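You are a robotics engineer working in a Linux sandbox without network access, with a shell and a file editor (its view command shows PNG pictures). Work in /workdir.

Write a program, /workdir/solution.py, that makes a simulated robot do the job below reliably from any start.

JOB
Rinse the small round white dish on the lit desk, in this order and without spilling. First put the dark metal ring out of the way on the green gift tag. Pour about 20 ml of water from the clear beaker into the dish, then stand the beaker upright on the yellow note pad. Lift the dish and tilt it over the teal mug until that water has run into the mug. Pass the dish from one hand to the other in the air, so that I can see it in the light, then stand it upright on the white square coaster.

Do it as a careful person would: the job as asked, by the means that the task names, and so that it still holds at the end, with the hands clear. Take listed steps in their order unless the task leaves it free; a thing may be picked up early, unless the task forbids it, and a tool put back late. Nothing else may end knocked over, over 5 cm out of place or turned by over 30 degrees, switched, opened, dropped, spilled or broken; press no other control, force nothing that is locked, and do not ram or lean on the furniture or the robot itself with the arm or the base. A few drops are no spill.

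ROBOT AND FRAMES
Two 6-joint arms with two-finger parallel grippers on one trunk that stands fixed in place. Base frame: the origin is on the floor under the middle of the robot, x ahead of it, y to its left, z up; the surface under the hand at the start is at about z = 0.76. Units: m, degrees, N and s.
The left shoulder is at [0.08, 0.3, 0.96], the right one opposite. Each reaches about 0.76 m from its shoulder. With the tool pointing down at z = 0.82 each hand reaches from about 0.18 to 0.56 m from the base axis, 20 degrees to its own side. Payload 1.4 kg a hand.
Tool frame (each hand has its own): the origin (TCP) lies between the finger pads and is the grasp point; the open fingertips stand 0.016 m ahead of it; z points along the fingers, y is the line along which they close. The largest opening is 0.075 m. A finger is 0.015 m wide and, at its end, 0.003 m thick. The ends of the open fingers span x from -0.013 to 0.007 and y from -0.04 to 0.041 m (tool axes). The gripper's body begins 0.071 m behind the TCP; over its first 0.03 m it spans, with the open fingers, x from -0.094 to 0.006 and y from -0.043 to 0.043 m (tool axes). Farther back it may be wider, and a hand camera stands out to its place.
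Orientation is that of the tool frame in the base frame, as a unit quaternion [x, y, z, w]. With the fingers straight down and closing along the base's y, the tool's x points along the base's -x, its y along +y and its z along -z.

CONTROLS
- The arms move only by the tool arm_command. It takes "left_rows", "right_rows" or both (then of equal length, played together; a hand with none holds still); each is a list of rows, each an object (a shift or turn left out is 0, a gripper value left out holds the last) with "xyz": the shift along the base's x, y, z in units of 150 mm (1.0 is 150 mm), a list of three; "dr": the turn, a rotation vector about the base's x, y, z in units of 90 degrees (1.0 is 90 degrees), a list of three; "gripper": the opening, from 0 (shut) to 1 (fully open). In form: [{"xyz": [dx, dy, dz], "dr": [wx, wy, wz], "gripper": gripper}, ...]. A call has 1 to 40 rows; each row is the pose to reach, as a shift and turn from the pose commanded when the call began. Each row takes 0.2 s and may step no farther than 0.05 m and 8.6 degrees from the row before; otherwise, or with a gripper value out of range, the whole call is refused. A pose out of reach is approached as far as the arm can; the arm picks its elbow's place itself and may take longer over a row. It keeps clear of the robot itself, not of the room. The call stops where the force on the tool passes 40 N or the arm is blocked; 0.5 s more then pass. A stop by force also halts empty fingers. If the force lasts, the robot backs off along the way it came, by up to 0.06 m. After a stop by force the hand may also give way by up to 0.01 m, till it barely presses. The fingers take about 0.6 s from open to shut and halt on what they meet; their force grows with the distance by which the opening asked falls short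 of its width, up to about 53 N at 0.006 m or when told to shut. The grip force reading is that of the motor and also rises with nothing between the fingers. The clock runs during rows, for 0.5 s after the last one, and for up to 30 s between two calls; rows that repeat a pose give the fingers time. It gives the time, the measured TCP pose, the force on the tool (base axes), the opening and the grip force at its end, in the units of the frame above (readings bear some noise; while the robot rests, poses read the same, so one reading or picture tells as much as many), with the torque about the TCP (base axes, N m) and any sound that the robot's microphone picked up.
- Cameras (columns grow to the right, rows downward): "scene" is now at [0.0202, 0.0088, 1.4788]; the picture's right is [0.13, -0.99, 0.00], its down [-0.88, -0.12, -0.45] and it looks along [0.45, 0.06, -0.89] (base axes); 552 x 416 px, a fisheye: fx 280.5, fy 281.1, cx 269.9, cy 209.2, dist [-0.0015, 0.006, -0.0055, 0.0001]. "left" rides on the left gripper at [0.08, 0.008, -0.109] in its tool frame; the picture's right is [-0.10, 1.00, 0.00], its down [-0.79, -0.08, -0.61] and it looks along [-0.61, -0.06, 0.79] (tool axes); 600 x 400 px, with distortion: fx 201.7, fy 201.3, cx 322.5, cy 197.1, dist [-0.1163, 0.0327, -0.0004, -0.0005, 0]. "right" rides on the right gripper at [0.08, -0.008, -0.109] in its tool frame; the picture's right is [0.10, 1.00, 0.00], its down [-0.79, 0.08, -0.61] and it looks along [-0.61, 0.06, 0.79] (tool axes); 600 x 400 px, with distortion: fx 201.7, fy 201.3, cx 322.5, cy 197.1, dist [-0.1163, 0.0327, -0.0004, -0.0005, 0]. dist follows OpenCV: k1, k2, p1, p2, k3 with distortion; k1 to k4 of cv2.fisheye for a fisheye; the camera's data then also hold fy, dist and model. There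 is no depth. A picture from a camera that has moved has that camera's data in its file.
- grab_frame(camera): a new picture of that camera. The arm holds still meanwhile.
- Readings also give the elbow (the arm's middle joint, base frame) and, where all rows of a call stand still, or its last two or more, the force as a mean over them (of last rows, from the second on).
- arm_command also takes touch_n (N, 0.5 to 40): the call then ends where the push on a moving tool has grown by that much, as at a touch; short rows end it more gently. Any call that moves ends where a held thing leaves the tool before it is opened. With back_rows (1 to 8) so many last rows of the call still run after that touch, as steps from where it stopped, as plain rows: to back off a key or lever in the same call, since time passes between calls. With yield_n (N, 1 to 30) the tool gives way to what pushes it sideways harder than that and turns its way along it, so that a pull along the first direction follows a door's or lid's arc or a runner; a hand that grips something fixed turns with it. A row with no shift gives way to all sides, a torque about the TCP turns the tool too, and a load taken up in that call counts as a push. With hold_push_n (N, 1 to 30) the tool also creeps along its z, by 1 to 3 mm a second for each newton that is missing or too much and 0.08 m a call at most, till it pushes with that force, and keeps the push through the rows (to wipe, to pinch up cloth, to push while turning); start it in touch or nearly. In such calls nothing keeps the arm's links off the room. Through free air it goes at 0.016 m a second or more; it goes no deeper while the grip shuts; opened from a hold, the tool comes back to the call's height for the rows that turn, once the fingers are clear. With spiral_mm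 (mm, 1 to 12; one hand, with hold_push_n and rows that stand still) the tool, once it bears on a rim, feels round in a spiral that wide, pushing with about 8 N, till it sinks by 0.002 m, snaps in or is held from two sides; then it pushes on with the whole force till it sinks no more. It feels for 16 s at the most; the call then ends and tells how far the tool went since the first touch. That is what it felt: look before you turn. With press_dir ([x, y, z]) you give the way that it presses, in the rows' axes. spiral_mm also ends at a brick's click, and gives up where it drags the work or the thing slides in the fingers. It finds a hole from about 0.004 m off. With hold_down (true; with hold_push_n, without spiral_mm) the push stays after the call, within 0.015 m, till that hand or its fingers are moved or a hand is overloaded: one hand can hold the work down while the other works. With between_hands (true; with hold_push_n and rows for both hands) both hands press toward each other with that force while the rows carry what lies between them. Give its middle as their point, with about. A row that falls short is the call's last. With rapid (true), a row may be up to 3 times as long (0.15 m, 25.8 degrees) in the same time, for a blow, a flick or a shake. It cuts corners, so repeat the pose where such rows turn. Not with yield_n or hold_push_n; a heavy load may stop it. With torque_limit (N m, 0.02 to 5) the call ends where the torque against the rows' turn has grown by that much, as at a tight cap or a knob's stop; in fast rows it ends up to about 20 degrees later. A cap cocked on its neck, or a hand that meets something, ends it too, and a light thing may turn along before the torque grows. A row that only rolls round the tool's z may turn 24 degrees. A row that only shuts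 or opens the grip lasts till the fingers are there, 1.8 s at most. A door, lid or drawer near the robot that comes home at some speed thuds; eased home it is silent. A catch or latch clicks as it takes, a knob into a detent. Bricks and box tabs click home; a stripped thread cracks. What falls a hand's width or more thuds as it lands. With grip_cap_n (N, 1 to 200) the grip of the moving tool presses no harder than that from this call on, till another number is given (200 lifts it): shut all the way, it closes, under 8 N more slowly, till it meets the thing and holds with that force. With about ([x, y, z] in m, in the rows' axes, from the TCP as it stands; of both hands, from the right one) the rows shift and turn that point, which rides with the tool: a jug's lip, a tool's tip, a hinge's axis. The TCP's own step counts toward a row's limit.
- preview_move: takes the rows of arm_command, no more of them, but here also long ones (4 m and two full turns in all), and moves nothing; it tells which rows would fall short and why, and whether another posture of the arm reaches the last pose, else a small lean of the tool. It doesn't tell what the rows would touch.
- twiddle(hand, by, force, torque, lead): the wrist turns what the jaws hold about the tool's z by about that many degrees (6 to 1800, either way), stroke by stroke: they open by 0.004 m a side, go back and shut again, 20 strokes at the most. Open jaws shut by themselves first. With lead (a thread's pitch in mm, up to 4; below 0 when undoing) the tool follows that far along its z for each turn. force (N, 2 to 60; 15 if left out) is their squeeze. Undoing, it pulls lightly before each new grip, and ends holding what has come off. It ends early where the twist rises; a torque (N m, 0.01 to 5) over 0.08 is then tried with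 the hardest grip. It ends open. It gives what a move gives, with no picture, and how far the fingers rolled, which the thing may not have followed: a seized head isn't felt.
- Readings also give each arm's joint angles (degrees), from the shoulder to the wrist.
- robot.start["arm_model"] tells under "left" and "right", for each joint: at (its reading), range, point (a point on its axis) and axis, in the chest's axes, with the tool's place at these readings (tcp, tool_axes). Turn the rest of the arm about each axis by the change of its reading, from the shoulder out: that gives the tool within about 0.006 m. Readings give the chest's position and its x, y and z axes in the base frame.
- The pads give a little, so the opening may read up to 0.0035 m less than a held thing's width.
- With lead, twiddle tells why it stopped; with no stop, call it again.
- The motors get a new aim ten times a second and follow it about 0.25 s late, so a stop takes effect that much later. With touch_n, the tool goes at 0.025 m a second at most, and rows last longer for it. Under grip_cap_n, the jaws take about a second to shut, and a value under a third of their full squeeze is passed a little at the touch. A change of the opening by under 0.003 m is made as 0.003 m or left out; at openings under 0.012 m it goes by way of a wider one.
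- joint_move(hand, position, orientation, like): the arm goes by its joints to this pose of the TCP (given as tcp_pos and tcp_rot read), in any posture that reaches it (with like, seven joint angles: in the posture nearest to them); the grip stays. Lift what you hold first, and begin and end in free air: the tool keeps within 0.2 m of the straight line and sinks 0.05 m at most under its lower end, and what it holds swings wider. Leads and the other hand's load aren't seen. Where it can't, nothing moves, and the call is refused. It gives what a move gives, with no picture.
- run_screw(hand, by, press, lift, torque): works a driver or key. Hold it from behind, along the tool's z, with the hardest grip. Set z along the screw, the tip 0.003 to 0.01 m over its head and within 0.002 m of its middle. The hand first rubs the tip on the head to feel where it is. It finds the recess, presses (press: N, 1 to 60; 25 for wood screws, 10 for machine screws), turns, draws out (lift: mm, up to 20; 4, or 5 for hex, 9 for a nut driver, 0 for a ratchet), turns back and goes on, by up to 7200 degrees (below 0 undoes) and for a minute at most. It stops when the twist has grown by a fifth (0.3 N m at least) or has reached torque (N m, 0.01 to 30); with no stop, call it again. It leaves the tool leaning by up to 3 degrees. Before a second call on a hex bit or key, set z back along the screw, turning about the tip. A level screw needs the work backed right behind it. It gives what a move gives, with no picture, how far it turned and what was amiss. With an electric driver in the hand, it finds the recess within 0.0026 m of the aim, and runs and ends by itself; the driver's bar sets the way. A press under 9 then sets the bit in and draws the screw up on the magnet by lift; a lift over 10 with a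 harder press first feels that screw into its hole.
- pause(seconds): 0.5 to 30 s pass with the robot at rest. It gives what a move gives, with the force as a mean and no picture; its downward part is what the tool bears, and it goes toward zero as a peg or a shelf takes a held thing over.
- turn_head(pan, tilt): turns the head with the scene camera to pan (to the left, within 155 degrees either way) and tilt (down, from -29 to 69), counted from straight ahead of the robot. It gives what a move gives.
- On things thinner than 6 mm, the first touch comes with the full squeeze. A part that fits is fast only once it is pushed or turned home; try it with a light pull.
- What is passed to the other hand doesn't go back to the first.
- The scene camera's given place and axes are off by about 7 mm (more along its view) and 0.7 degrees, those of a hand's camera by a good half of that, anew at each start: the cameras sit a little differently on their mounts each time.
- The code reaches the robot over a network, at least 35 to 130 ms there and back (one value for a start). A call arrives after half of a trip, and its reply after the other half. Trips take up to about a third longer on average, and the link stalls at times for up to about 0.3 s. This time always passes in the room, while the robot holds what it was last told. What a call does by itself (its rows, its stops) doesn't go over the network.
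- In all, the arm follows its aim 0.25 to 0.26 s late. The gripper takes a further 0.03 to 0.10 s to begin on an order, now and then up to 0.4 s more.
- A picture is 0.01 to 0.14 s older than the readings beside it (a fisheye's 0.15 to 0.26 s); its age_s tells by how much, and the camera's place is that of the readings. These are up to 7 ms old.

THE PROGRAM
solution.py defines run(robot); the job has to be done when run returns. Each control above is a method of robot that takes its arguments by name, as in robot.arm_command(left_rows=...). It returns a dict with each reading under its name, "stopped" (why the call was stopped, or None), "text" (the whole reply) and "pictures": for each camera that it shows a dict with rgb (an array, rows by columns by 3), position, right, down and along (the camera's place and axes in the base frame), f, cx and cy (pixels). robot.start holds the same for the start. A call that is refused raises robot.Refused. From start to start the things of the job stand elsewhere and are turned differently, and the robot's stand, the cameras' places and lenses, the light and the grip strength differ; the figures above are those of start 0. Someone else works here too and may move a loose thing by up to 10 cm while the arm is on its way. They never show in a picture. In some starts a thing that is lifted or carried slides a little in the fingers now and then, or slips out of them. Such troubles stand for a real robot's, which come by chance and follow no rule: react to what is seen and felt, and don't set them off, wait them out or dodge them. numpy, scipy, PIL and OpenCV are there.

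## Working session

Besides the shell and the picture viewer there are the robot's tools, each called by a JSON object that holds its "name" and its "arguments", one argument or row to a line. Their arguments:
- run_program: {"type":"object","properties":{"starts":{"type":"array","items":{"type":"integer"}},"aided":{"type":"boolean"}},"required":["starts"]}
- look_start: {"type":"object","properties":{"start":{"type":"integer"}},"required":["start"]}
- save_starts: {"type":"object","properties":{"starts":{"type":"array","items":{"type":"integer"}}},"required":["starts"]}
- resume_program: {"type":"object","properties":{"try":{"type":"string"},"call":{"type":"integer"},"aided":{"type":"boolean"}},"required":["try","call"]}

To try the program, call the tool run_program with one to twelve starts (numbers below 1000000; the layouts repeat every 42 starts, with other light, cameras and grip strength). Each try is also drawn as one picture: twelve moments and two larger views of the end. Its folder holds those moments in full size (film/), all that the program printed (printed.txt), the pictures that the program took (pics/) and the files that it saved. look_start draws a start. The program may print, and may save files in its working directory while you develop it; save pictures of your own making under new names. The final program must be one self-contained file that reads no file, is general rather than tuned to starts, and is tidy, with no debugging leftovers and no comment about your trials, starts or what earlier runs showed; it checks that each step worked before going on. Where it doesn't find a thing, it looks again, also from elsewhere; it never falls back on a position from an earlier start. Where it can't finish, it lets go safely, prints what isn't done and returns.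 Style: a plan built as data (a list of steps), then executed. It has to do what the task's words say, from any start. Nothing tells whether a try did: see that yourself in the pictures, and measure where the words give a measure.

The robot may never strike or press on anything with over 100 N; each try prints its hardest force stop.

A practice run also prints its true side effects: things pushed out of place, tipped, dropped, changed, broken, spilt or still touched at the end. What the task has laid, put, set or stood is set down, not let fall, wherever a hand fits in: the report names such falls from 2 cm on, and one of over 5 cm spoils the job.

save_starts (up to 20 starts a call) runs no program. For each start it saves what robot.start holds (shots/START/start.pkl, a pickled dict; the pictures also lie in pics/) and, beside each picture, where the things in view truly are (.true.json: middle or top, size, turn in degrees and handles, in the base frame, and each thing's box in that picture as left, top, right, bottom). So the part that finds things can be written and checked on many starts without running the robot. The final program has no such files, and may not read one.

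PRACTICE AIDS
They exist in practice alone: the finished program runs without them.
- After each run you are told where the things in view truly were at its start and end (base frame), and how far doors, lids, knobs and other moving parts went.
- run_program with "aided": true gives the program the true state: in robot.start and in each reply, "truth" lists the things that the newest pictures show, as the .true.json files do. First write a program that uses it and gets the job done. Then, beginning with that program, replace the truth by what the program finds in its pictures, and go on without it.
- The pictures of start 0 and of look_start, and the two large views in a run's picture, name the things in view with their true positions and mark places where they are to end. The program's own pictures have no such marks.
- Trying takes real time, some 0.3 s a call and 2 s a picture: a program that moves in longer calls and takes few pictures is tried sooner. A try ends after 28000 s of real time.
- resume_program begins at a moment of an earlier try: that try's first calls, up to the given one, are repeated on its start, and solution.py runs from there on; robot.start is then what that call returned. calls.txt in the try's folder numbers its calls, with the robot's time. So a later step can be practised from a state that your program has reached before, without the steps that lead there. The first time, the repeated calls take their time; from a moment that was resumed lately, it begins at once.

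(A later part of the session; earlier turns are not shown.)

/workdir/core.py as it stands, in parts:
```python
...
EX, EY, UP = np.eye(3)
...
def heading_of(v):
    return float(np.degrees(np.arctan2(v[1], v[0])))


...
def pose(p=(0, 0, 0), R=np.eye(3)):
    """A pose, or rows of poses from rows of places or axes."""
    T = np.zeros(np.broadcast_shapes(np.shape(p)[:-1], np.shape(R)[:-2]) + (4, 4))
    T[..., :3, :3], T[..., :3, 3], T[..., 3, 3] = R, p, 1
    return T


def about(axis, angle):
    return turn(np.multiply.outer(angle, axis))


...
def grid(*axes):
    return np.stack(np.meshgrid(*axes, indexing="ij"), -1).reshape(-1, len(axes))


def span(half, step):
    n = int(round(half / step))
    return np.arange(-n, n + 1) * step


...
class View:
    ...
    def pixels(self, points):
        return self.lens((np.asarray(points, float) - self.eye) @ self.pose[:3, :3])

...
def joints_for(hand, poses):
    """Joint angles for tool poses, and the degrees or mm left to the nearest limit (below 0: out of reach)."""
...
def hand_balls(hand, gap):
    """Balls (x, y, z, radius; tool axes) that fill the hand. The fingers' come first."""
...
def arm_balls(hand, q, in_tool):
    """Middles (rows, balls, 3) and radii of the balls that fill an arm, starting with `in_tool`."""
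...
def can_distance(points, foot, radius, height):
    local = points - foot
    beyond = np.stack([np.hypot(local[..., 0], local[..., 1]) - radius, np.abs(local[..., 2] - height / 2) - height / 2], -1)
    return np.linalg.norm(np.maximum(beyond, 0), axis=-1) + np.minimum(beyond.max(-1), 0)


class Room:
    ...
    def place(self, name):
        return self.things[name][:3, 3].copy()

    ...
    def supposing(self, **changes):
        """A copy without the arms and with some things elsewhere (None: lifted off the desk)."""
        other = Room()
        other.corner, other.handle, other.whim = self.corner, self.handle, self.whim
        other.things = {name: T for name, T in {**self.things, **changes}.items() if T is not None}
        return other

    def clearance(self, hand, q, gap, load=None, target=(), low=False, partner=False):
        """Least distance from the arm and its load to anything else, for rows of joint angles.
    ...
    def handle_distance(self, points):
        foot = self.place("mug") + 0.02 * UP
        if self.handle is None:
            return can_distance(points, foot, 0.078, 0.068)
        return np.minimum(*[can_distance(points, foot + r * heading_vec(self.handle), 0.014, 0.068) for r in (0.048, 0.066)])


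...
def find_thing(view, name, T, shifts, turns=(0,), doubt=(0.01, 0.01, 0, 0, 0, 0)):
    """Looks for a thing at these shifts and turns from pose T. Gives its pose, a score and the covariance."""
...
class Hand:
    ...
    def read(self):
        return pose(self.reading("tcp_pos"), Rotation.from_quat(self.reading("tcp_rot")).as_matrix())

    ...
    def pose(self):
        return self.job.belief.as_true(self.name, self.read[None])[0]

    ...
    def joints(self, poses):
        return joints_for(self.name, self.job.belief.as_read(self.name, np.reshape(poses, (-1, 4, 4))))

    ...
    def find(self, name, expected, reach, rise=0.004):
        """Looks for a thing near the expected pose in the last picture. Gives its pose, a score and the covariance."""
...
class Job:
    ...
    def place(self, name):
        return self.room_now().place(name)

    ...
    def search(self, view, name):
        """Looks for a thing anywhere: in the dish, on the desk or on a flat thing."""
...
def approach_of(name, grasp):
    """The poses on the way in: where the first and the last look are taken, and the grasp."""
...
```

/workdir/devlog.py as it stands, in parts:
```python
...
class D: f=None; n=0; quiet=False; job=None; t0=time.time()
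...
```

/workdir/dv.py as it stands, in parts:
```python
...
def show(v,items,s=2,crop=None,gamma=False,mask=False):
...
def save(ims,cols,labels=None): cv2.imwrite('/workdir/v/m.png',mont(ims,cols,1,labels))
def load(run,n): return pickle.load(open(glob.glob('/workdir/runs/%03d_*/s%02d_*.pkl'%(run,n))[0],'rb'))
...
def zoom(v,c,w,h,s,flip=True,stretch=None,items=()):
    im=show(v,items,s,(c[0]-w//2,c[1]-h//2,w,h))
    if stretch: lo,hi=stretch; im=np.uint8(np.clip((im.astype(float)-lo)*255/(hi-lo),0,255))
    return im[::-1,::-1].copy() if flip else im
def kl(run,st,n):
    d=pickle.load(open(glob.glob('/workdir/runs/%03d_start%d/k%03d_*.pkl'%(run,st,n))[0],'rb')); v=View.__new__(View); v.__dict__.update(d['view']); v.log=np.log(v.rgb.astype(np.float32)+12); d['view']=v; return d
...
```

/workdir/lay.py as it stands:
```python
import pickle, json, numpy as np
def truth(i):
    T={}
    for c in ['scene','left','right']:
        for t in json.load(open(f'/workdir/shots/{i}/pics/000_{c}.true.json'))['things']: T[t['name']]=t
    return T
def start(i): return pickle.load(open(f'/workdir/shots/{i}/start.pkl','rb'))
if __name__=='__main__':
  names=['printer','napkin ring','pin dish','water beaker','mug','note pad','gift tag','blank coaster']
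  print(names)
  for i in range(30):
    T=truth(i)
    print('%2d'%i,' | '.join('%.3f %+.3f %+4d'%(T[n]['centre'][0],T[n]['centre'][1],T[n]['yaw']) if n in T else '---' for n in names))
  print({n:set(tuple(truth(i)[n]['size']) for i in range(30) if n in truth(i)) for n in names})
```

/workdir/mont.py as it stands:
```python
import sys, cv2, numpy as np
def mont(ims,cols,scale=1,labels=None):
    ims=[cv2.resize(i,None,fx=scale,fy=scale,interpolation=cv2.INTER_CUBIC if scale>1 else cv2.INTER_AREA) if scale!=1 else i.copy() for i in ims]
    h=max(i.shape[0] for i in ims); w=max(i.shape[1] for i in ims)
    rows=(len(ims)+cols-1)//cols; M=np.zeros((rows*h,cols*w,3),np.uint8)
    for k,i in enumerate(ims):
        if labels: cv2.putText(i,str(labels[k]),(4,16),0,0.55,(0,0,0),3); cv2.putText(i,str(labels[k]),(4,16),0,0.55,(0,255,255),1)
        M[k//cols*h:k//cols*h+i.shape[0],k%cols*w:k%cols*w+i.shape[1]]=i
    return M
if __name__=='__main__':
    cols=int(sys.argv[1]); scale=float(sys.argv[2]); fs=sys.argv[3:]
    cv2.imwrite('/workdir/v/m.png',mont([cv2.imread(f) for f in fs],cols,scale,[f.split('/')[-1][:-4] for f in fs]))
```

View /workdir/v/m.png

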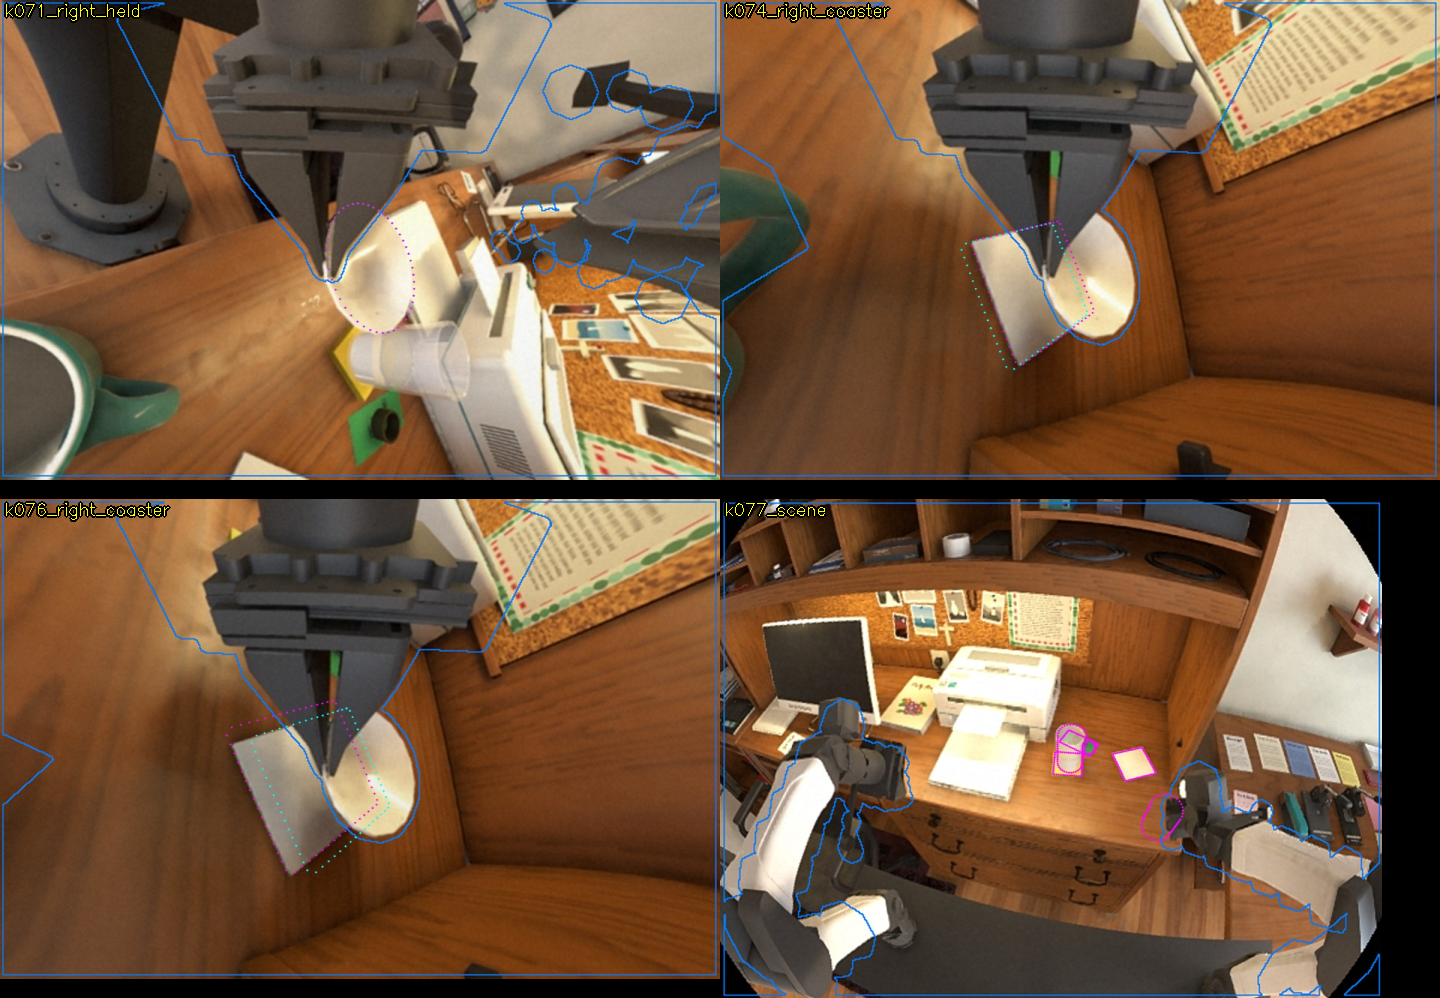

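```bash
cd /workdir; python - <<'E'
from dv import *
import devlog; devlog.D.quiet=True
job=pickle.load(open('runs/022_start10/state_7.pkl','rb')); room=job.room
print({n:T[:3,3].round(4) for n,T in room.things.items()}, room.handle, room.corner)
ims=[]
for n in (73,74,75,76):
    d=kl(22,10,n); h=d['hand']; print(n,h['pose'][:3,3],h['pose'][:3,2],h['pose'][:3,0],joints_for('right',h['pose'])[0].round(1), h['things']['coaster'][:3,3],h['things']['mug'][:3,3])
    r=room.supposing(); q=joints_for('right',h['pose'])[0]
    print(' clear all',r.clearance('right',q,.003),'no mug',r.supposing(mug=None).clearance('right',q,.003,low=True))
    m,rad=arm_balls('right',q,hand_balls('right',.003)); dd=np.minimum(can_distance(m[0],r.place('mug'),.0392,.095),r.handle_distance(m[0]))-rad; print(' mug',dd.min(),dd.argmin(),len(dd),m[0][dd.argmin()])
    if n%2==0:
        v=d['view']; ims.append(show(v,[('coaster',pose([.635,-.109,.76],about(UP,-63)),(0,255,0)),('mug',h['things']['mug'])],1.5 if 0 else 1,gamma=True)[::-1,::-1])
save(ims,2)
E
grep "^drive right" runs/022_start10/log.txt | cut -c1-170 | head -24
```

```text
{'mug': array([ 0.4415, -0.1759,  0.76  ]), 'pad': array([0.5825, 0.0733, 0.76  ]), 'tag': array([0.6715, 0.0564, 0.76  ]), 'coaster': array([ 0.6281, -0.1064,  0.76  ]), 'ring': array([0.6745, 0.0566, 0.761 ]), 'beaker': array([0.5869, 0.0697, 0.772 ])} 60.0 [ 0.3917 -0.2461  0.    ]
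73 [ 0.586  -0.1061  0.8317] [ 0.6287 -0.2625 -0.732 ] [-0.2567 -0.9586  0.1233] [[ 32.9  58.   65.8  28.4 124.2 -53.6]] [ 0.6281 -0.1064  0.76  ] [ 0.4415 -0.1759  0.76  ]
 clear all [0.0319] no mug [0.0319]
 mug 0.034963929372405236 22 47 [ 0.5117 -0.0705  0.8726]
74 [ 0.5859 -0.106   0.8313] [ 0.6275 -0.2597 -0.7341] [-0.2548 -0.9593  0.1216] [[ 32.9  58.   65.9  28.4 124.  -53.6]] [ 0.6281 -0.1064  0.76  ] [ 0.4415 -0.1759  0.76  ]
 clear all [0.032] no mug [0.032]
 mug 0.034813678845010326 22 47 [ 0.5117 -0.0706  0.8725]
75 [ 0.5896 -0.1008  0.8032] [ 0.5798 -0.3423 -0.7394] [-0.3104 -0.9318  0.188 ] [[ 33.6  69.   50.4  39.  127.3 -49.4]] [ 0.6303 -0.1054  0.76  ] [ 0.4412 -0.176   0.76  ]
 clear all [0.0181] no mug [0.0181]
 mug 0.04260219351520757 34 47 [ 0.5002 -0.1425  0.9119]
76 [ 0.5898 -0.101   0.804 ] [ 0.5801 -0.3335 -0.7431] [-0.3116 -0.9338  0.1759] [[ 33.5  68.4  51.1  38.5 126.7 -49.2]] [ 0.6306 -0.1051  0.76  ] [ 0.4412 -0.176   0.76  ]
 clear all [0.0187] no mug [0.0187]
 mug 0.042494997824908995 34 47 [ 0.5002 -0.1439  0.9122]
drive right 5.2 to [ 0.29 -0.37  0.97] off [-0.6 -0.6  1.4] [-0.6 -0.2 -0.2] bias [-0.17  0.31 -0.03 -0.   -0.43 -0.1 ] gap 0.0752
drive right 27.8 to [ 0.4229 -0.0469  0.9   ] off [-0.7 -2.3 -2.2] [ 0.   0.6 -0.3] bias [ 0.04  0.22 -0.17 -0.09 -0.2  -0.15] gap 0.0752
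drive right 31.5 to [ 0.4156 -0.0312  0.87  ] off [-0.5  0.4 -2.7] [-0.   0.5  0.6] bias [ 0.14 -0.04 -0.12 -0.04  0.22  0.13] gap 0.0752
drive right 37.1 to [ 0.4317 -0.0566  0.87  ] off [ 0.3  1.  -0.5] [-0.   0.1 -0.2] bias [ 0.08 -0.2   0.07 -0.1   0.16 -0.04] gap 0.0752
drive right 41.9 to [ 0.29 -0.37  0.97] off [0.1 0.2 2.4] [-0.5 -0.6  0.2] bias [-0.08  0.19  0.06 -0.06 -0.02  0.  ] gap 0.0752
drive right 213.4 to [ 0.4202 -0.0509  0.9764] off [-0.5 -0.2 -1. ] [ 0.   0.2 -0.3] bias [-0.11  0.17  0.   -0.05 -0.07 -0.2 ] gap 0.036
drive right 216.7 to [ 0.4218 -0.0446  0.9204] off [ 0.6 -0.3 -1.1] [-0.2  0.2  0.3] bias [-0.    0.06  0.05 -0.12  0.11 -0.2 ] gap 0.036
drive right 218.5 to [ 0.4236 -0.0424  0.9178] off [-1.  -1.2 -2.4] [-0.6  0.1  0.1] bias [-0.03 -0.   -0.11 -0.16 -0.01 -0.02] gap 0.036
drive right 220.9 to [ 0.4405 -0.031   0.8957] off [-0.8 -0.7 -1.2] [ 0.1  0.2 -0. ] bias [-0.03 -0.   -0.11 -0.16 -0.01 -0.02] gap 0.036
drive right 234.4 to [ 0.5869 -0.1077  0.8313] off [-0.9  1.6  0.4] [ 0.3 -0.   0.2] bias [-0.11  0.24 -0.5   0.12  0.14 -0.02] gap 0.0024
drive right 236.9 to [ 0.5883 -0.1007  0.8027] off [ 1.3 -0.2  0.5] [ 0.1  0.2 -0.1] bias [-0.03 -0.32  0.78 -0.68  0.27 -0.01] gap 0.0024
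drive right 239.2 to [ 0.5902 -0.1013  0.8415] off [-3.1 -4.7 -6.6] [-0.9  1.4 -0.2] bias [ 0.11 -0.69  0.78 -1.27  0.26  0.05] gap 0.0024
drive right 246.2 to [ 0.3934 -0.2467  0.903 ] off [6.2 2.1 5.8] [ 0.8 -1.2 -0.1] bias [ 0.13 -0.04  0.54  0.    0.15 -0.07] gap 0.0024
drive right 247.8 to [ 0.4126 -0.2403  0.9115] off [5.  1.9 6.2] [ 0.6 -1.  -0.1] bias [ 0.19  0.02  1.07  0.12  0.24 -0.1 ] gap 0.0024
drive right 255.4 to [ 0.5861 -0.1078  0.8355] off [3.6 1.8 6.5] [-0.7 -1.1 -0. ] bias [ 0.06 -0.31  1.5  -0.19 -0.47  0.13] gap 0.0024
drive right 258.3 to [ 0.5882 -0.1066  0.8035] off [4.  3.1 5.7] [ 0.3 -1.   0.1] bias [-0.01 -0.4   1.5  -0.16 -0.64  0.2 ] gap 0.0024
drive right 260.4 to [ 0.5882 -0.1066  0.8035] off [3.6 2.  1.8] [ 0.3 -0.7 -0.2] bias [-0.02 -0.4   1.5  -0.16 -0.77  0.14] gap 0.0024
drive right 261.9 to [ 0.5882 -0.1066  0.8035] off [4.  1.9 1.2] [ 0.4 -0.3 -0.2] bias [-0.02 -1.02  1.5  -0.16 -0.72  0.03] gap 0.0024
drive right 263.7 to [ 0.5882 -0.1066  0.7935] off [5.5 2.  9.3] [ 0.7 -1.2  0.1] bias [-0.02 -1.02  1.5  -0.16 -0.72  0.03] gap 0.0024
drive right 265.5 to [ 0.5882 -0.1066  0.7935] off [4.  2.4 8.1] [ 0.7 -0.6  0.4] bias [-0.02 -1.02  1.5  -0.16 -0.72  0.03] gap 0.0024
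drive right 268.3 to [ 0.5921 -0.104   0.8061] off [5.4 3.9 5.8] [ 0.6 -0.7  0.1] bias [-0.02 -1.48  1.5  -0.73 -0.72  0.03] gap 0.0204
drive right 270.0 to [ 0.5921 -0.104   0.8061] off [ 7.2  5.6 11. ] [ 1.2 -1.7  0. ] bias [-0.02 -1.5   1.5  -0.75 -0.67  0.03] gap 0.0204
drive right 272.4 to [ 0.5737 -0.0891  0.8964] off [8.2 3.  9.6] [ 1.  -1.2  0.3] bias [ 0.16 -1.5   1.5  -1.13 -0.4   0.29] gap 0.0364
drive right 276.9 to [ 0.29 -0.37  0.97] off [ 8.8  6.9 11.7] [-1.1 -1.6 -1.3] bias [-1.5  -1.22  1.5  -0.89 -1.5  -1.5 ] gap 0.0364
```

```bash
cd /workdir; python - <<'E'
from dv import *
ims=[]
for n in (74,76,80,82):
    d=kl(22,10,n); v=d['view']; T=d['items'][0][1]; h=d['hand']
    F,q,c=find_thing(v,'coaster',T,grid(span(.03,.0015),span(.03,.0015),span(.016,.004)),(-4,0,4),(.008,.008,.008,0,0,3))
    print(n,q,(F-T)[:3,3]*1000,v.eye,heading_of(F[:3,0]),heading_of(T[:3,0]))
    c=v.pixels(T[:3,3]); ims.append(zoom(v,c,260,220,3,items=[('coaster',T,(255,255,0)),('coaster',F),('dish',h['pose']@h['load'][1],(0,255,0))]))
save(ims,2)
E
```

```text
74 1.0 [6.2021 2.9412 3.1047] [ 0.5098 -0.1494  0.9224] 26.92681096316195 27.44108931499405
76 1.0 [ -7.5606  -1.0663 -14.3682] [ 0.5153 -0.1348  0.902 ] 27.219767793222964 26.92681096316195
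80 1.0 [ 4.1782  2.3489 -0.2993] [ 0.5188 -0.1476  0.9382] 26.853198045223653 27.1674212441139
82 1.0 [ 0.5373  0.4758 -1.4581] [ 0.521  -0.1466  0.9045] 26.863309679787246 26.853198045223653
```

View /workdir/v/m.png

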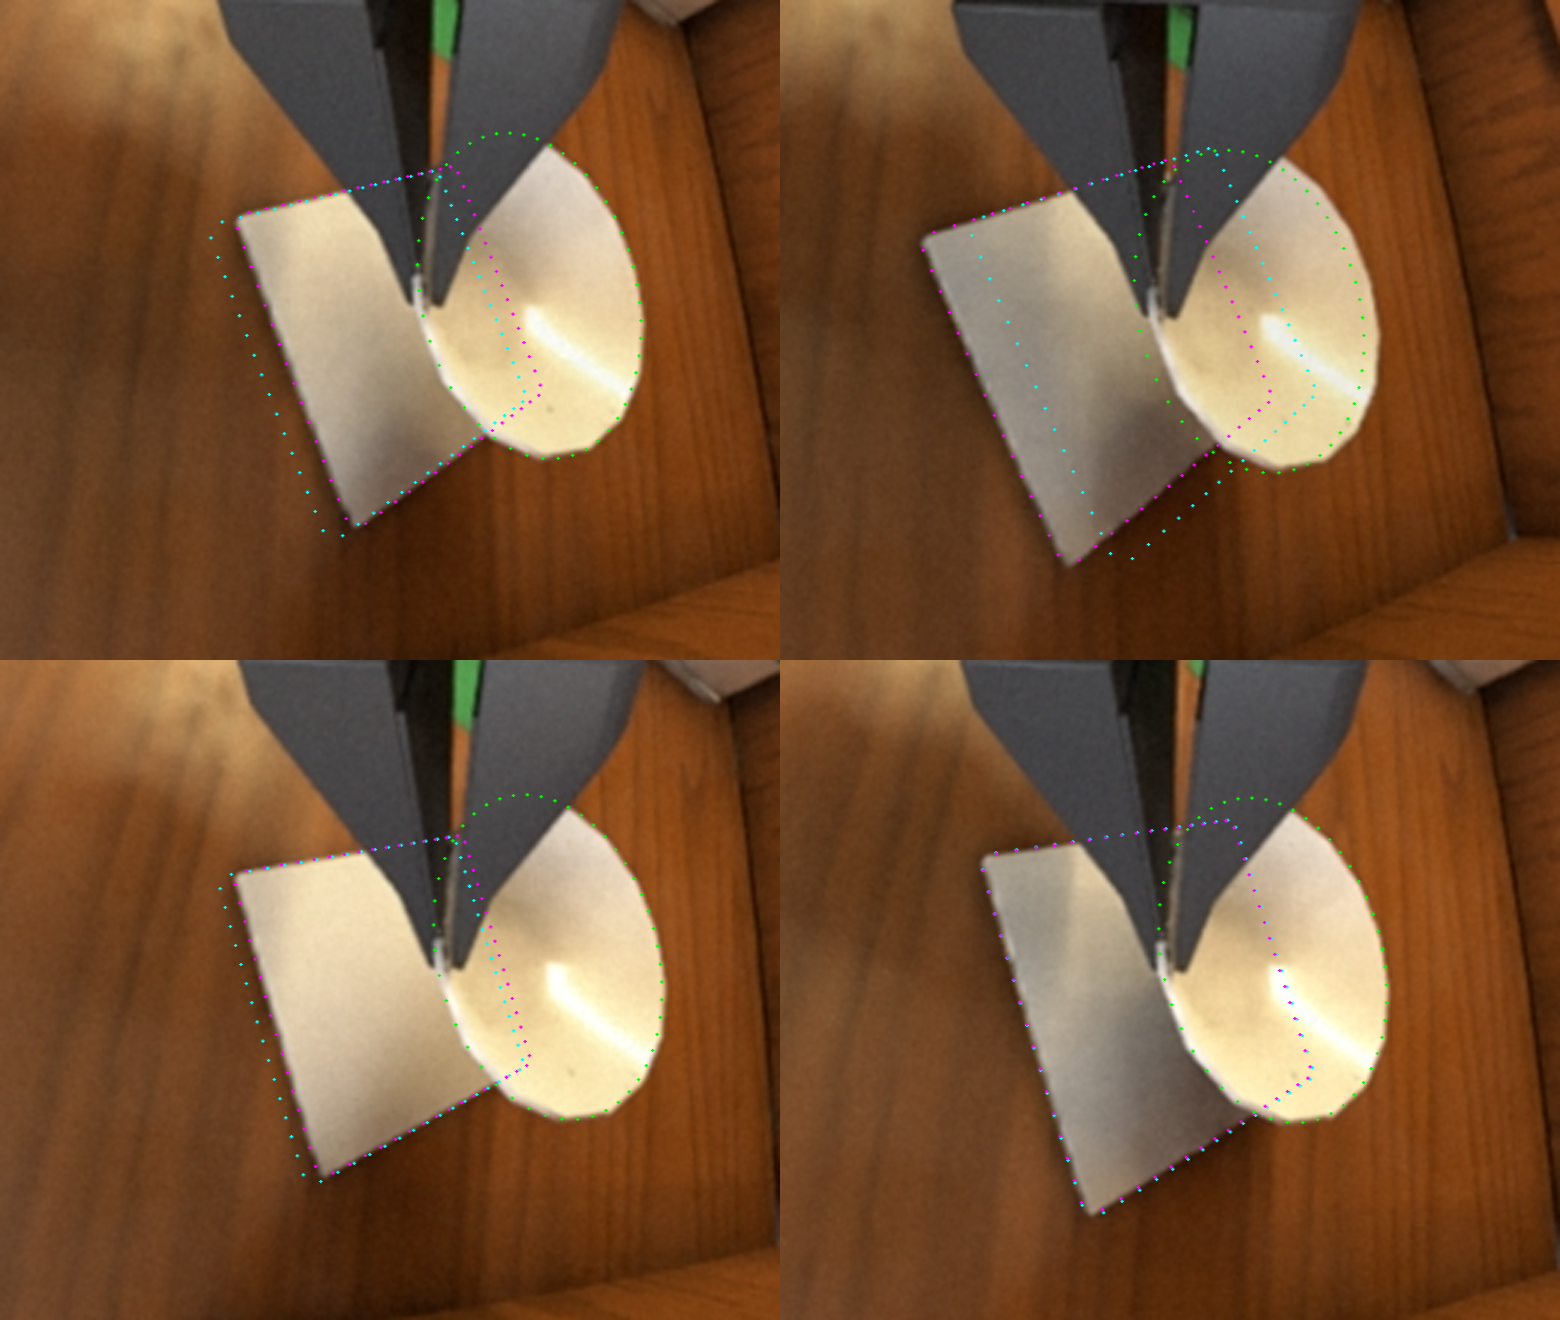

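```bash
cd /workdir; sed -n '/===== 6/,/===== 8/p' runs/022_start10/log.txt | grep -E "^drive|^grip|^spot|^held|^look|^path" | cut -c1-170 | tail -42; for s in 1 4 6 7 9 13 14; do echo $s $(grep "^drive" runs/022_start$s/log.txt | python -c "
import sys,re,numpy as np
for l in sys.stdin:
    o=np.array(re.search(r'off \[(.*?)\]',l).group(1).split(),float)
    if np.linalg.norm(o)>6: print(l.split()[1][0]+l.split()[2],o.round(),end=' ')"); done
```

```text
drive left 175.6 to [0.4372 0.0205 0.791 ] off [-0.2 -0.3  1.1] [ 0.1  0.  -0. ] bias [ 0.21 -0.12 -0.16 -0.12  0.16  0.03] gap 0.036
look left turn [-0.13  0.02 -0.06] sd [0.3  0.36 0.23] doubt 0.6 True
spot left dish score 0.84 off [ 0.3 -0.5 -0.7] sd [0.7 0.3 0.4]
drive left 177.6 to [0.4422 0.0166 0.7847] off [ 0.9 -0.9  2.2] [-0.1 -0.3 -0.1] bias [ 0.21 -0.12 -0.16 -0.12  0.16  0.03] gap 0.02
grip left 0 -> 0.0024 52.9 [0.4432 0.0155 0.7863] [-2.3, 1.7, 1.6]
drive left 181.4 to [0.4432 0.0155 0.8263] off [-1.1  0.4 -3.5] [0.5 0.2 0.2] bias [ 0.21 -0.31 -0.22 -0.12  0.16  0.03] gap 0.0024
held left dish score 0.82 moved [-2.5 -0.2  2.9] [ 2.2 -2.9 -0.7] gap 0.0024
look left turn [0.15 0.22 0.06] sd [0.27 0.27 0.23] doubt 0.6 True
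path left free 0.029
drive left 186.1 to [ 0.4637 -0.117   0.915 ] off [0.6 0.2 3.4] [ 0.3 -0.5  0.3] bias [ 0.13 -0.11 -0.06 -0.35 -0.28  0.03] gap 0.002
held left dish score 0.69 moved [ 2.4 -0.2  8.3] [0.3 2.6 0. ] gap 0.002
look left turn [-0.03  0.22  0.09] sd [0.19 0.19 0.28] doubt 0.6 True
spot left mug score 0.75 off [-0.5  1.6  1.2] sd [0.2 0.3 0.5]
drive left 188.4 to [ 0.4613 -0.1111  0.9015] off [-1.7  0.1 -2.7] [ 0.4  0.5 -0. ] bias [ 0.13 -0.29  0.09 -0.7  -0.32  0.  ] gap 0.002
held left dish score 0.79 moved [0. 0. 0.] [0. 0. 0.] gap 0.002
look left turn [ 0.11  0.21 -0.08] sd [0.18 0.2  0.28] doubt 0.6 True
spot left mug score 0.79 off [-0.5  0.4 -0.2] sd [0.2 0.4 0.5]
drive left 194.2 to [ 0.4068 -0.1519  0.93  ] off [-0.3 -2.9  5.4] [-1.  -0.1 -0.5] bias [ 0.1   0.02  0.22 -0.78  0.   -0.23] gap 0.002
drive left 201.2 to [ 0.461  -0.1109  0.9015] off [-1.9 -0.2 -0.9] [ 0.4 -0.4 -0.4] bias [-0.05  0.18 -0.09 -0.67 -0.21  0.09] gap 0.002
held left dish score 0.85 moved [0. 0. 0.] [0. 0. 0.] gap 0.002
look left turn [-0.02  0.01 -0.26] sd [0.18 0.2  0.28] doubt 0.6 True
path left free 0.015
drive left 206.2 to [0.4772 0.0426 0.9045] off [ 2.1 -1.1  0.2] [-0.2 -0.9  0.2] bias [-0.09  0.57 -0.77  0.31 -0.33 -0.07] gap 0.002
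held left dish score 0.89 moved [0. 0. 0.] [0. 0. 0.] gap 0.002
look left turn [ 0.06  0.08 -0.23] sd [0.21 0.11 0.18] doubt 0.6 True
drive left 208.2 to [0.4772 0.0426 0.9045] off [ 1.5  0.4 -0.2] [ 0.1 -0.1  0.3] bias [-0.09  0.48 -0.6   0.35 -0.45 -0.19] gap 0.002
path right free 0.036
drive right 213.4 to [ 0.4202 -0.0509  0.9764] off [-0.5 -0.2 -1. ] [ 0.   0.2 -0.3] bias [-0.11  0.17  0.   -0.05 -0.07 -0.2 ] gap 0.036
look right turn [ 0.12 -0.05 -0.28] sd [0.16 0.23 0.24] doubt 0.6 True
spot right dish score 0.83 off [-4.1  2.4  1.4] sd [0.3 0.6 0.9]
drive right 216.7 to [ 0.4218 -0.0446  0.9204] off [ 0.6 -0.3 -1.1] [-0.2  0.2  0.3] bias [-0.    0.06  0.05 -0.12  0.11 -0.2 ] gap 0.036
look right turn [-0.07 -0.05 -0.07] sd [0.19 0.22 0.22] doubt 0.6 True
spot right dish score 0.70 off [ 1.8  2.2 -2.7] sd [0.3 0.7 0.8]
drive right 218.5 to [ 0.4236 -0.0424  0.9178] off [-1.  -1.2 -2.4] [-0.6  0.1  0.1] bias [-0.03 -0.   -0.11 -0.16 -0.01 -0.02] gap 0.036
drive right 220.9 to [ 0.4405 -0.031   0.8957] off [-0.8 -0.7 -1.2] [ 0.1  0.2 -0. ] bias [-0.03 -0.   -0.11 -0.16 -0.01 -0.02] gap 0.036
grip right 0 -> 0.0036 53.1 [ 0.4414 -0.0291  0.8973] [-2.0, -2.2, -0.2]
grip left 0.02 -> 0.02 0.0 [0.4781 0.0427 0.9046] [-1.9, 0.3, 1.4]
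drive left 225.8 to [0.4795 0.0702 0.9836] off [-0.2 -1.7 -8.8] [-0.8 -1.6 -0.2] bias [-0.15  0.1  -0.6   0.   -0.22 -0.16] gap 0.036
held right dish score 0.04 moved [0. 0. 0.] [0. 0. 0.] gap 0.0036
look right turn [-0.   -0.13  0.34] sd [0.16 0.19 0.22] doubt 0.6 True
path left free 0.030
drive left 230.0 to [0.29 0.37 0.97] off [-6.1 -1.8 -8.3] [-0.4  1.3 -0.1] bias [-0.1   0.23 -1.5  -0.04 -0.18 -0.06] gap 0.036
1 l80.1 [-2. 2. -7.] l167.7 [-1. 6. -1.] l220.1 [13. -3. -3.]
4 l78.5 [-1. -0. -8.] l216.0 [ 38. -12. -4.] l220.4 [ 0. -0. 7.]
6 r71.4 [-2. -2. -5.] l189.2 [ 1. -0. 8.]
7 l76.2 [ -3. 0. -12.]
9 r70.9 [ 0. -2. -6.]
13 r167.7 [-4. -2. -5.] l244.0 [-2. 1. -6.]
14 r78.8 [-0. 1. -7.] l178.3 [-1. 1. -6.] l186.2 [ -1. 3. -11.] l193.8 [ 1. -2. 8.]
```

```bash
cd /workdir; for s in 4 1; do sed -n '/===== 7/,/===== 9/p' runs/022_start$s/log.txt | grep -E "^drive|^grip|^!!|^path" | cut -c1-170 | tail -15; echo; done; grep -c . runs/022_start4/calls.txt; sed -n '118,124p' runs/022_start4/calls.txt; python - <<'E'
from dv import *
import re
for st in (4,1,10):
    log=open('runs/022_start%d/log.txt'%st).read(); part=log[log.find('===== 7'):log.find('===== 8')]
    n=int(re.findall(r'> k(\d+)_left_held',part)[0]); h=kl(22,st,n)['hand']; P=h['pose']
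    W=approach_of('dish',P)[::-1]
    print(st,joints_for('left',W)[0].round(0),joints_for('left',W)[1])
E
```

```text
drive left 216.0 to [0.4685 0.0652 0.9786] off [ 38.  -12.4  -4. ] [ -4.6 -13.6  -0.3] bias [-0.05  0.86 -1.11  1.5  -0.08  0.19] gap 0.0363
path left free 0.028
drive left 220.4 to [0.29 0.37 0.97] off [ 0.2 -0.2  7.3] [-0.3  0.3  0.1] bias [-0.01  0.56  0.11  0.36  0.04  0.1 ] gap 0.0363
path right free 0.028
drive right 225.5 to [ 0.6184 -0.0349  0.8291] off [-0.3  0.7  3. ] [ 0.1 -0.5  0.1] bias [ 0.05  0.21 -0.33 -0.03  0.07  0.16] gap 0.002
drive right 228.2 to [ 0.6194 -0.0358  0.7983] off [0.4 1.6 1.9] [ 0.1 -0.5 -0.1] bias [-0.06  0.33 -0.48  0.27 -0.07  0.07] gap 0.002
drive right 230.2 to [ 0.6195 -0.0364  0.7983] off [-0.7 -0.2 -0.9] [ 0.1  0.2 -0.1] bias [-0.06  0.33 -0.5   0.17 -0.04 -0.05] gap 0.002
drive right 231.9 to [ 0.6195 -0.0364  0.7883] off [ 0.4 -0.1  1.4] [ 0.1  0.1 -0.1] bias [-0.06  0.33 -0.5   0.17 -0.04 -0.05] gap 0.002
drive right 233.5 to [ 0.6195 -0.0364  0.7883] off [-0.4 -0.  -0.4] [-0.2  0.2  0.3] bias [-0.06  0.33 -0.5   0.17 -0.04 -0.05] gap 0.002
grip right 0.02 -> 0.02 0.0 [ 0.619  -0.0357  0.789 ] [0.8, 0.4, 0.8]
drive right 236.6 to [ 0.619  -0.0357  0.794 ] off [-1.2 -1.2 -5. ] [-0.3  0.7  0.2] bias [-0.06  0.01 -0.35 -0.05 -0.04 -0.05] gap 0.02
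drive right 238.3 to [ 0.619  -0.0357  0.794 ] off [ 0.2  0.4 -3.2] [-0.1  0.   0.1] bias [-0.09 -0.27 -0.24  0.09 -0.08 -0.02] gap 0.02
drive right 240.6 to [ 0.5933 -0.0337  0.8712] off [ 0.5 -0.9 -0.9] [-0.1  0.3  0.1] bias [ 0.   -0.41 -0.03 -0.13  0.03  0.11] gap 0.0361
path right free 0.029
drive right 245.5 to [ 0.29 -0.37  0.97] off [0.8 0.7 3.5] [-0.3 -1.  -0. ] bias [-0.08  0.11 -0.06  0.02  0.06 -0.02] gap 0.0361

drive left 220.1 to [0.4838 0.0631 1.0171] off [13.4 -3.3 -2.8] [-1.2 -3.4 -0. ] bias [-0.05  0.53 -1.4   1.5  -0.38 -0.06] gap 0.036
path left free 0.015
drive left 224.8 to [0.29 0.37 0.97] off [-0.2 -1.   4.1] [-0.4  0.5 -0.3] bias [-0.06  0.17 -0.54  0.58 -0.19  0.03] gap 0.036
path right free 0.013
drive right 229.5 to [ 0.5516 -0.0299  0.8316] off [-1.8 -0.6  2.5] [0.2 0.2 0.1] bias [-0.08  0.41 -0.39 -0.28  0.09 -0.15] gap 0.0034
drive right 232.2 to [ 0.5525 -0.0278  0.8011] off [3.1 1.8 0.3] [ 0.5 -0.2  0.1] bias [ 0.02  0.18  0.1  -0.24  0.29 -0.12] gap 0.0034
drive right 234.1 to [ 0.5526 -0.0268  0.8022] off [-0.4 -0.3 -1.4] [ 0.1 -0.2  0.4] bias [ 0.03  0.3  -0.48  0.49  0.38  0.15] gap 0.0034
drive right 235.8 to [ 0.5526 -0.0268  0.7922] off [-0.8  0.6  0.3] [-0.2  0.2  0.4] bias [ 0.03  0.3  -0.48  0.49  0.38  0.15] gap 0.0034
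drive right 237.4 to [ 0.5526 -0.0268  0.7922] off [-0.5  0.8  0.1] [-0.1  0.1  0.2] bias [ 0.03  0.3  -0.48  0.49  0.38  0.15] gap 0.0034
grip right 0.02 -> 0.0204 0.0 [ 0.5521 -0.026   0.7922] [-3.7, -2.7, 1.6]
drive right 240.1 to [ 0.5521 -0.026   0.7972] off [-1.1 -0.6 -2.7] [-0.5  0.6 -0.1] bias [ 0.03  0.03 -0.48 -0.    0.38  0.15] gap 0.0204
drive right 241.6 to [ 0.5521 -0.026   0.7972] off [ 1.1  0.6 -0.9] [-0.  -0.3 -0.3] bias [ 0.03 -0.26 -0.11 -0.05  0.38  0.15] gap 0.0204
drive right 244.0 to [ 0.5261 -0.0224  0.8756] off [-0.1 -1.3 -3.6] [-0.4  0.1 -0.3] bias [ 0.03 -0.57 -0.08 -0.05  0.18  0.03] gap 0.0364
path right free 0.029
drive right 249.5 to [ 0.29 -0.37  0.97] off [ 0.7 -0.6  4.9] [-1. -1. -0.] bias [-0.2   0.04  0.04  0.02 -0.2   0.  ] gap 0.0364

138
118 212.5 s arm_command
119 213.7 s arm_command
120 216.0 s arm_command
121 216.1 s grab_frame
122 220.4 s arm_command
123 220.5 s grab_frame
124 225.5 s arm_command
4 [[19. 57. 49. 70. 50. 15.]
 [17. 57. 43. 77. 50. 12.]
 [16. 61. 23. 94. 50. 11.]] [18.3194 10.7458 -7.2799]
1 [[20. 50. 51. 64. 50.  0.]
 [17. 50. 46. 70. 50. -3.]
 [17. 55. 23. 89. 50. -4.]] [24.2284 17.6012 -7.1996]
10 [[19. 49. 61. 55. 49. -1.]
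 [17. 47. 58. 61. 49. -4.]
 [16. 49. 42. 76. 48. -5.]] [33.1471 27.1634 12.0019]
```

```bash
cd /workdir; cat > solution.py <<'E'
import numpy as np, cv2
def run(robot):
    def pr(t,r): print(t,r['clock'],r['right_tcp_pos'],r['right_joint angles'] if 'right_joint angles' in r else r.get('right_joint_angles'),r['right_force'],r['right_finger_gap'],r['chest position'] if 'chest position' in r else '')
    pr('s',robot.start); print(robot.start['text'][-300:].replace('\n',' / '))
    for i in range(6):
        r=robot.grab_frame(camera='right' if i%2==0 else 'scene'); p=r['pictures']['right' if i%2==0 else 'scene']
        print(r.get('clock'),p['position'],p.get('age_s'))
    for i in range(3): pr('p',robot.pause(seconds=0.5))
    robot.grab_frame(camera='right'); robot.grab_frame(camera='scene')
E
```

```text
(no output)
```

{"name": "resume_program", "arguments": {
  "try": "022_start10",
  "call": 127
}}

```text
start 10: the program ran to its end; ended at 241 s after 11 calls; force stops 0; side effects: dish is still touched; picture: runs/023_start10/film.png
truly, at the start (base frame, m): napkin ring middle [0.47, -0.02, 0.773], turned -90.0 degrees; gift tag middle [0.676, 0.054, 0.761], turned 160.0 degrees; water beaker middle [0.466, 0.072, 0.815], turned -94.0 degrees; pin dish middle [0.47, -0.02, 0.773], turned -90.0 degrees; note pad middle [0.588, 0.073, 0.766], turned -83.0 degrees; mug middle [0.456, -0.161, 0.807], turned 57.0 degrees; blank coaster middle [0.635, -0.109, 0.762], turned -63.0 degrees; copy paper stack middle [0.587, 0.31, 0.776], turned -90.0 degrees; bookplate middle [0.55, -0.45, 0.761], turned -94.0 degrees; desk light switch middle [0.638, -0.208, 0.866], slid to 0.012 (shut 0.0, open 0.012); stapler head middle [0.518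, -0.59, 0.808], turned to -0.0 degrees (shut 0.0, open 12.0); desk top drawer middle [0.597, 0.173, 0.663], slid to 0.0 (shut 0.0, open 0.368); stapler middle [0.52, -0.59, 0.78], turned -90.0 degrees; folded glasses middle [0.48, 0.61, 0.781], turned -140.0 degrees; printer middle [0.661, 0.31, 0.834], turned -90.0 degrees; computer power button middle [0.538, 0.65, 0.874], slid to -0.0 (shut 0.0, open 0.002)
truly, at the end (base frame, m): napkin ring middle [0.679, 0.054, 0.77], turned -135.0 degrees; gift tag middle [0.676, 0.054, 0.761], turned 160.0 degrees; water beaker middle [0.591, 0.072, 0.827], turned -89.0 degrees; pin dish middle [0.629, -0.116, 0.79], turned 147.0 degrees; note pad middle [0.588, 0.073, 0.766], turned -83.0 degrees; mug middle [0.456, -0.161, 0.807], turned 57.0 degrees; blank coaster middle [0.635, -0.109, 0.762], turned -63.0 degrees; desk light switch middle [0.638, -0.208, 0.866], slid to 0.012 (shut 0.0, open 0.012); desk top drawer middle [0.597, 0.173, 0.663], slid to 0.0 (shut 0.0, open 0.368); bookplate middle [0.55, -0.45, 0.761], turned -94.0 degrees; copy paper stack middle [0.587, 0.31, 0.776], turned -90.0 degrees; folded glasses middle [0.48, 0.61, 0.781], turned -140.0 degrees; folded receipt middle [0.75, -0.45, 0.761], turned -87.0 degrees; computer power button middle [0.538, 0.65, 0.874], slid to -0.0 (shut 0.0, open 0.002); desk middle drawer middle [0.593, 0.173, 0.502], slid to 0.0 (shut 0.0, open 0.368)
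truly, parts that move: desk light switch slides from 0 (shut) to 12 (open) mm: 12 at the start, 12 to 12 on the way, 12 at the end; stapler head turns from 0 (shut) to 12 (open) degrees: -0 at the start, -0 to -0 on the way, -0 at the end; desk top drawer slides from 0 (shut) to 368 (open) mm: 0 at the start, 0 to 0 on the way, 0 at the end; computer power button slides from 0 (shut) to 2 (open) mm: -0 at the start, -0 to -0 on the way, -0 at the end; hole punch lever turns from 0 (shut) to 32 (open) degrees: -0 at the start, -0 to -0 on the way, -0 at the end; desk middle drawer slides from 0 (shut) to 368 (open) mm: 0 at the start, 0 to 0 on the way, 0 at the end; printer toner lid turns from 0 (shut) to 80 (open) degrees: -0 at the start, -0 to -0 on the way, -0 at the end
s 236.9 [0.6058, -0.1068, 0.805] [32.4, 78.6, 0.0, 30.6, 52.4, 127.2, -55.4] [-2.6, -3.8, 0.8] 0.0024 [0.0001, 0.0001, 0.9599]
.8 / right_joint angles: [32.4, 78.6, 0.0, 30.6, 52.4, 127.2, -55.4] / right_elbow: [0.2949, -0.1511, 1.012] / right joints allow a turn about the tool's z of: [10.0, -60.0] / chest position: [0.0001, 0.0001, 0.9599] / chest axes: [[1.0, 0.0, 0.0], [0.0, 1.0, 0.0], [0.0, 0.0, 1.0]] / head pan, tilt: [0.1, 54.9]
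None [ 0.5353 -0.1398  0.9167] 0.021
None [3.0800e-02 1.0000e-04 1.4891e+00] 0.183
None [ 0.536  -0.1395  0.9182] 0.038
None [3.0900e-02 1.0000e-04 1.4891e+00] 0.19
None [ 0.5357 -0.1396  0.9176] 0.045
None [3.0900e-02 1.0000e-04 1.4891e+00] 0.187
p 238.4 [0.606, -0.1066, 0.8055] [32.4, 78.6, 0.0, 30.6, 52.4, 127.2, -55.5] [4.6, 2.0, 0.6] 0.0024 [0.0001, 0.0001, 0.9599]
p 239.5 [0.6059, -0.1066, 0.8054] [32.4, 78.6, 0.0, 30.6, 52.4, 127.2, -55.5] [3.4, 1.8, 0.7] 0.0024 [0.0001, 0.0001, 0.9599]
p 240.5 [0.6059, -0.1066, 0.8053] [32.4, 78.6, 0.0, 30.6, 52.4, 127.2, -55.5] [3.3, 2.1, 0.6] 0.0024 [0.0001, 0.0001, 0.9599]
```

```bash
cd /workdir; ls runs/022_start10/pics | tail -22 | tr '\n' ' '; echo; for f in runs/022_start10/pics/12[68]_*.json; do python -c "
import json,sys; d=json.load(open('$f')); print({k:d[k] for k in d if k in ('position','age_s','along')})"; done; ls runs/023_start10/pics | tr '\n' ' '; python - <<'E'
from dv import *
import devlog; devlog.D.quiet=True
job=pickle.load(open('runs/022_start10/state_7.pkl','rb')); h=job.right
print(job.belief.mean[job.belief.part['right']].round(4))
for n in (73,75):
    P=kl(22,10,n)['hand']['pose']; print(h.joints(P))
E
```

```text
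146_right.json 146_right.png 148_scene.json 148_scene.png 150_right.json 150_right.png 152_right.json 152_right.png 160_scene.json 160_scene.png 161_scene.json 161_scene.png 163_right.json 163_right.png 165_right.json 165_right.png 175_right.json 175_right.png 177_scene.json 177_scene.png 178_scene.json 178_scene.png 
156_right.json 156_right.png 157_scene.json 157_scene.png 158_right.json 158_right.png 159_scene.json 159_scene.png 160_right.json 160_right.png 161_scene.json 161_scene.png 165_right.json 165_right.png 166_scene.json 166_scene.png [ 0.0993 -0.3031 -0.1552 -3.4347 -0.8444  5.2057  0.      0.0395  0.07    0.2468 -0.0182 -0.0009 -0.0089  0.0988 -0.0463 -0.1979  0.1996  0.0391 -0.1229 -1.3445 -0.0212 -0.0005 -0.0035 -0.0006
 -0.      0.0001  0.1106 -0.3337  0.0852 -0.0002  0.0002  0.0001  0.0025 -0.0295  0.0315]
(array([[ 31.5962,  63.8384,  55.0194,  37.2917, 123.673 , -59.4894]]), array([30.8824]))
(array([[ 32.3975,  77.8138,  33.1782,  51.2181, 126.8668, -55.4183]]), array([5.1898]))Traceback (most recent call last):
  File "<string>", line 2, in <module>
    import json,sys; d=json.load(open('runs/022_start10/pics/12[68]_*.json')); print({k:d[k] for k in d if k in ('position','age_s','along')})
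                                 ~~~~^^^^^^^^^^^^^^^^^^^^^^^^^^^^^^^^^^^^^^^
FileNotFoundError: [Errno 2] No such file or directory: 'runs/022_start10/pics/12[68]_*.json'
```

```bash
cd /workdir; for f in runs/022_start10/pics/15[02]_*.json runs/023_start10/pics/1*_right.json; do python -c "
import json,sys; d=json.load(open('$f')); print('$f'[-14:],{k:d[k] for k in d if k in ('position','age_s','along')})"; done; python - <<'E'
from dv import *
ims=[cv2.imread(f)[::-1,::-1][120:340,150:400] for f in ['runs/022_start10/pics/152_right.png']+sorted(glob.glob('runs/023_start10/pics/*_right.png'))]
save([cv2.resize(i,None,fx=1.2,fy=1.2) for i in ims],5)
E
```

```text
150_right.json {'position': [0.5283, -0.1577, 0.9328], 'along': [0.5228, 0.3484, -0.778], 'age_s': 0.036}
152_right.json {'position': [0.5357, -0.1397, 0.9176], 'along': [0.5262, 0.2722, -0.8057], 'age_s': 0.028}
156_right.json {'position': [0.5353, -0.1398, 0.9167], 'along': [0.5237, 0.2706, -0.8078], 'age_s': 0.021}
158_right.json {'position': [0.536, -0.1395, 0.9182], 'along': [0.5283, 0.2735, -0.8038], 'age_s': 0.038}
160_right.json {'position': [0.5357, -0.1396, 0.9176], 'along': [0.5267, 0.2723, -0.8053], 'age_s': 0.045}
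165_right.json {'position': [0.5349, -0.14, 0.9158], 'along': [0.5207, 0.269, -0.8103], 'age_s': 0.043}
```

View /workdir/v/m.png

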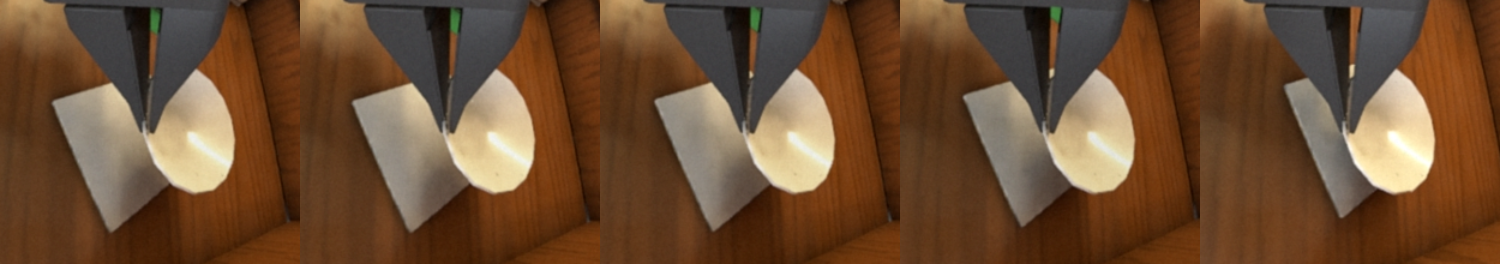

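```bash
cd /workdir; python - <<'E'
from dv import *
R=sorted(glob.glob('runs/023_start10/pics/*_right.png')); S=sorted(glob.glob('runs/023_start10/pics/*_scene.png'))
ims=[cv2.imread(f)[::-1,::-1] for f in (R[0],R[-1])]+[cv2.resize(cv2.imread(f)[120:320,200:500],None,fx=2,fy=2) for f in (S[0],S[-1])]
save(ims,2)
E
```

```text
(no output)
```

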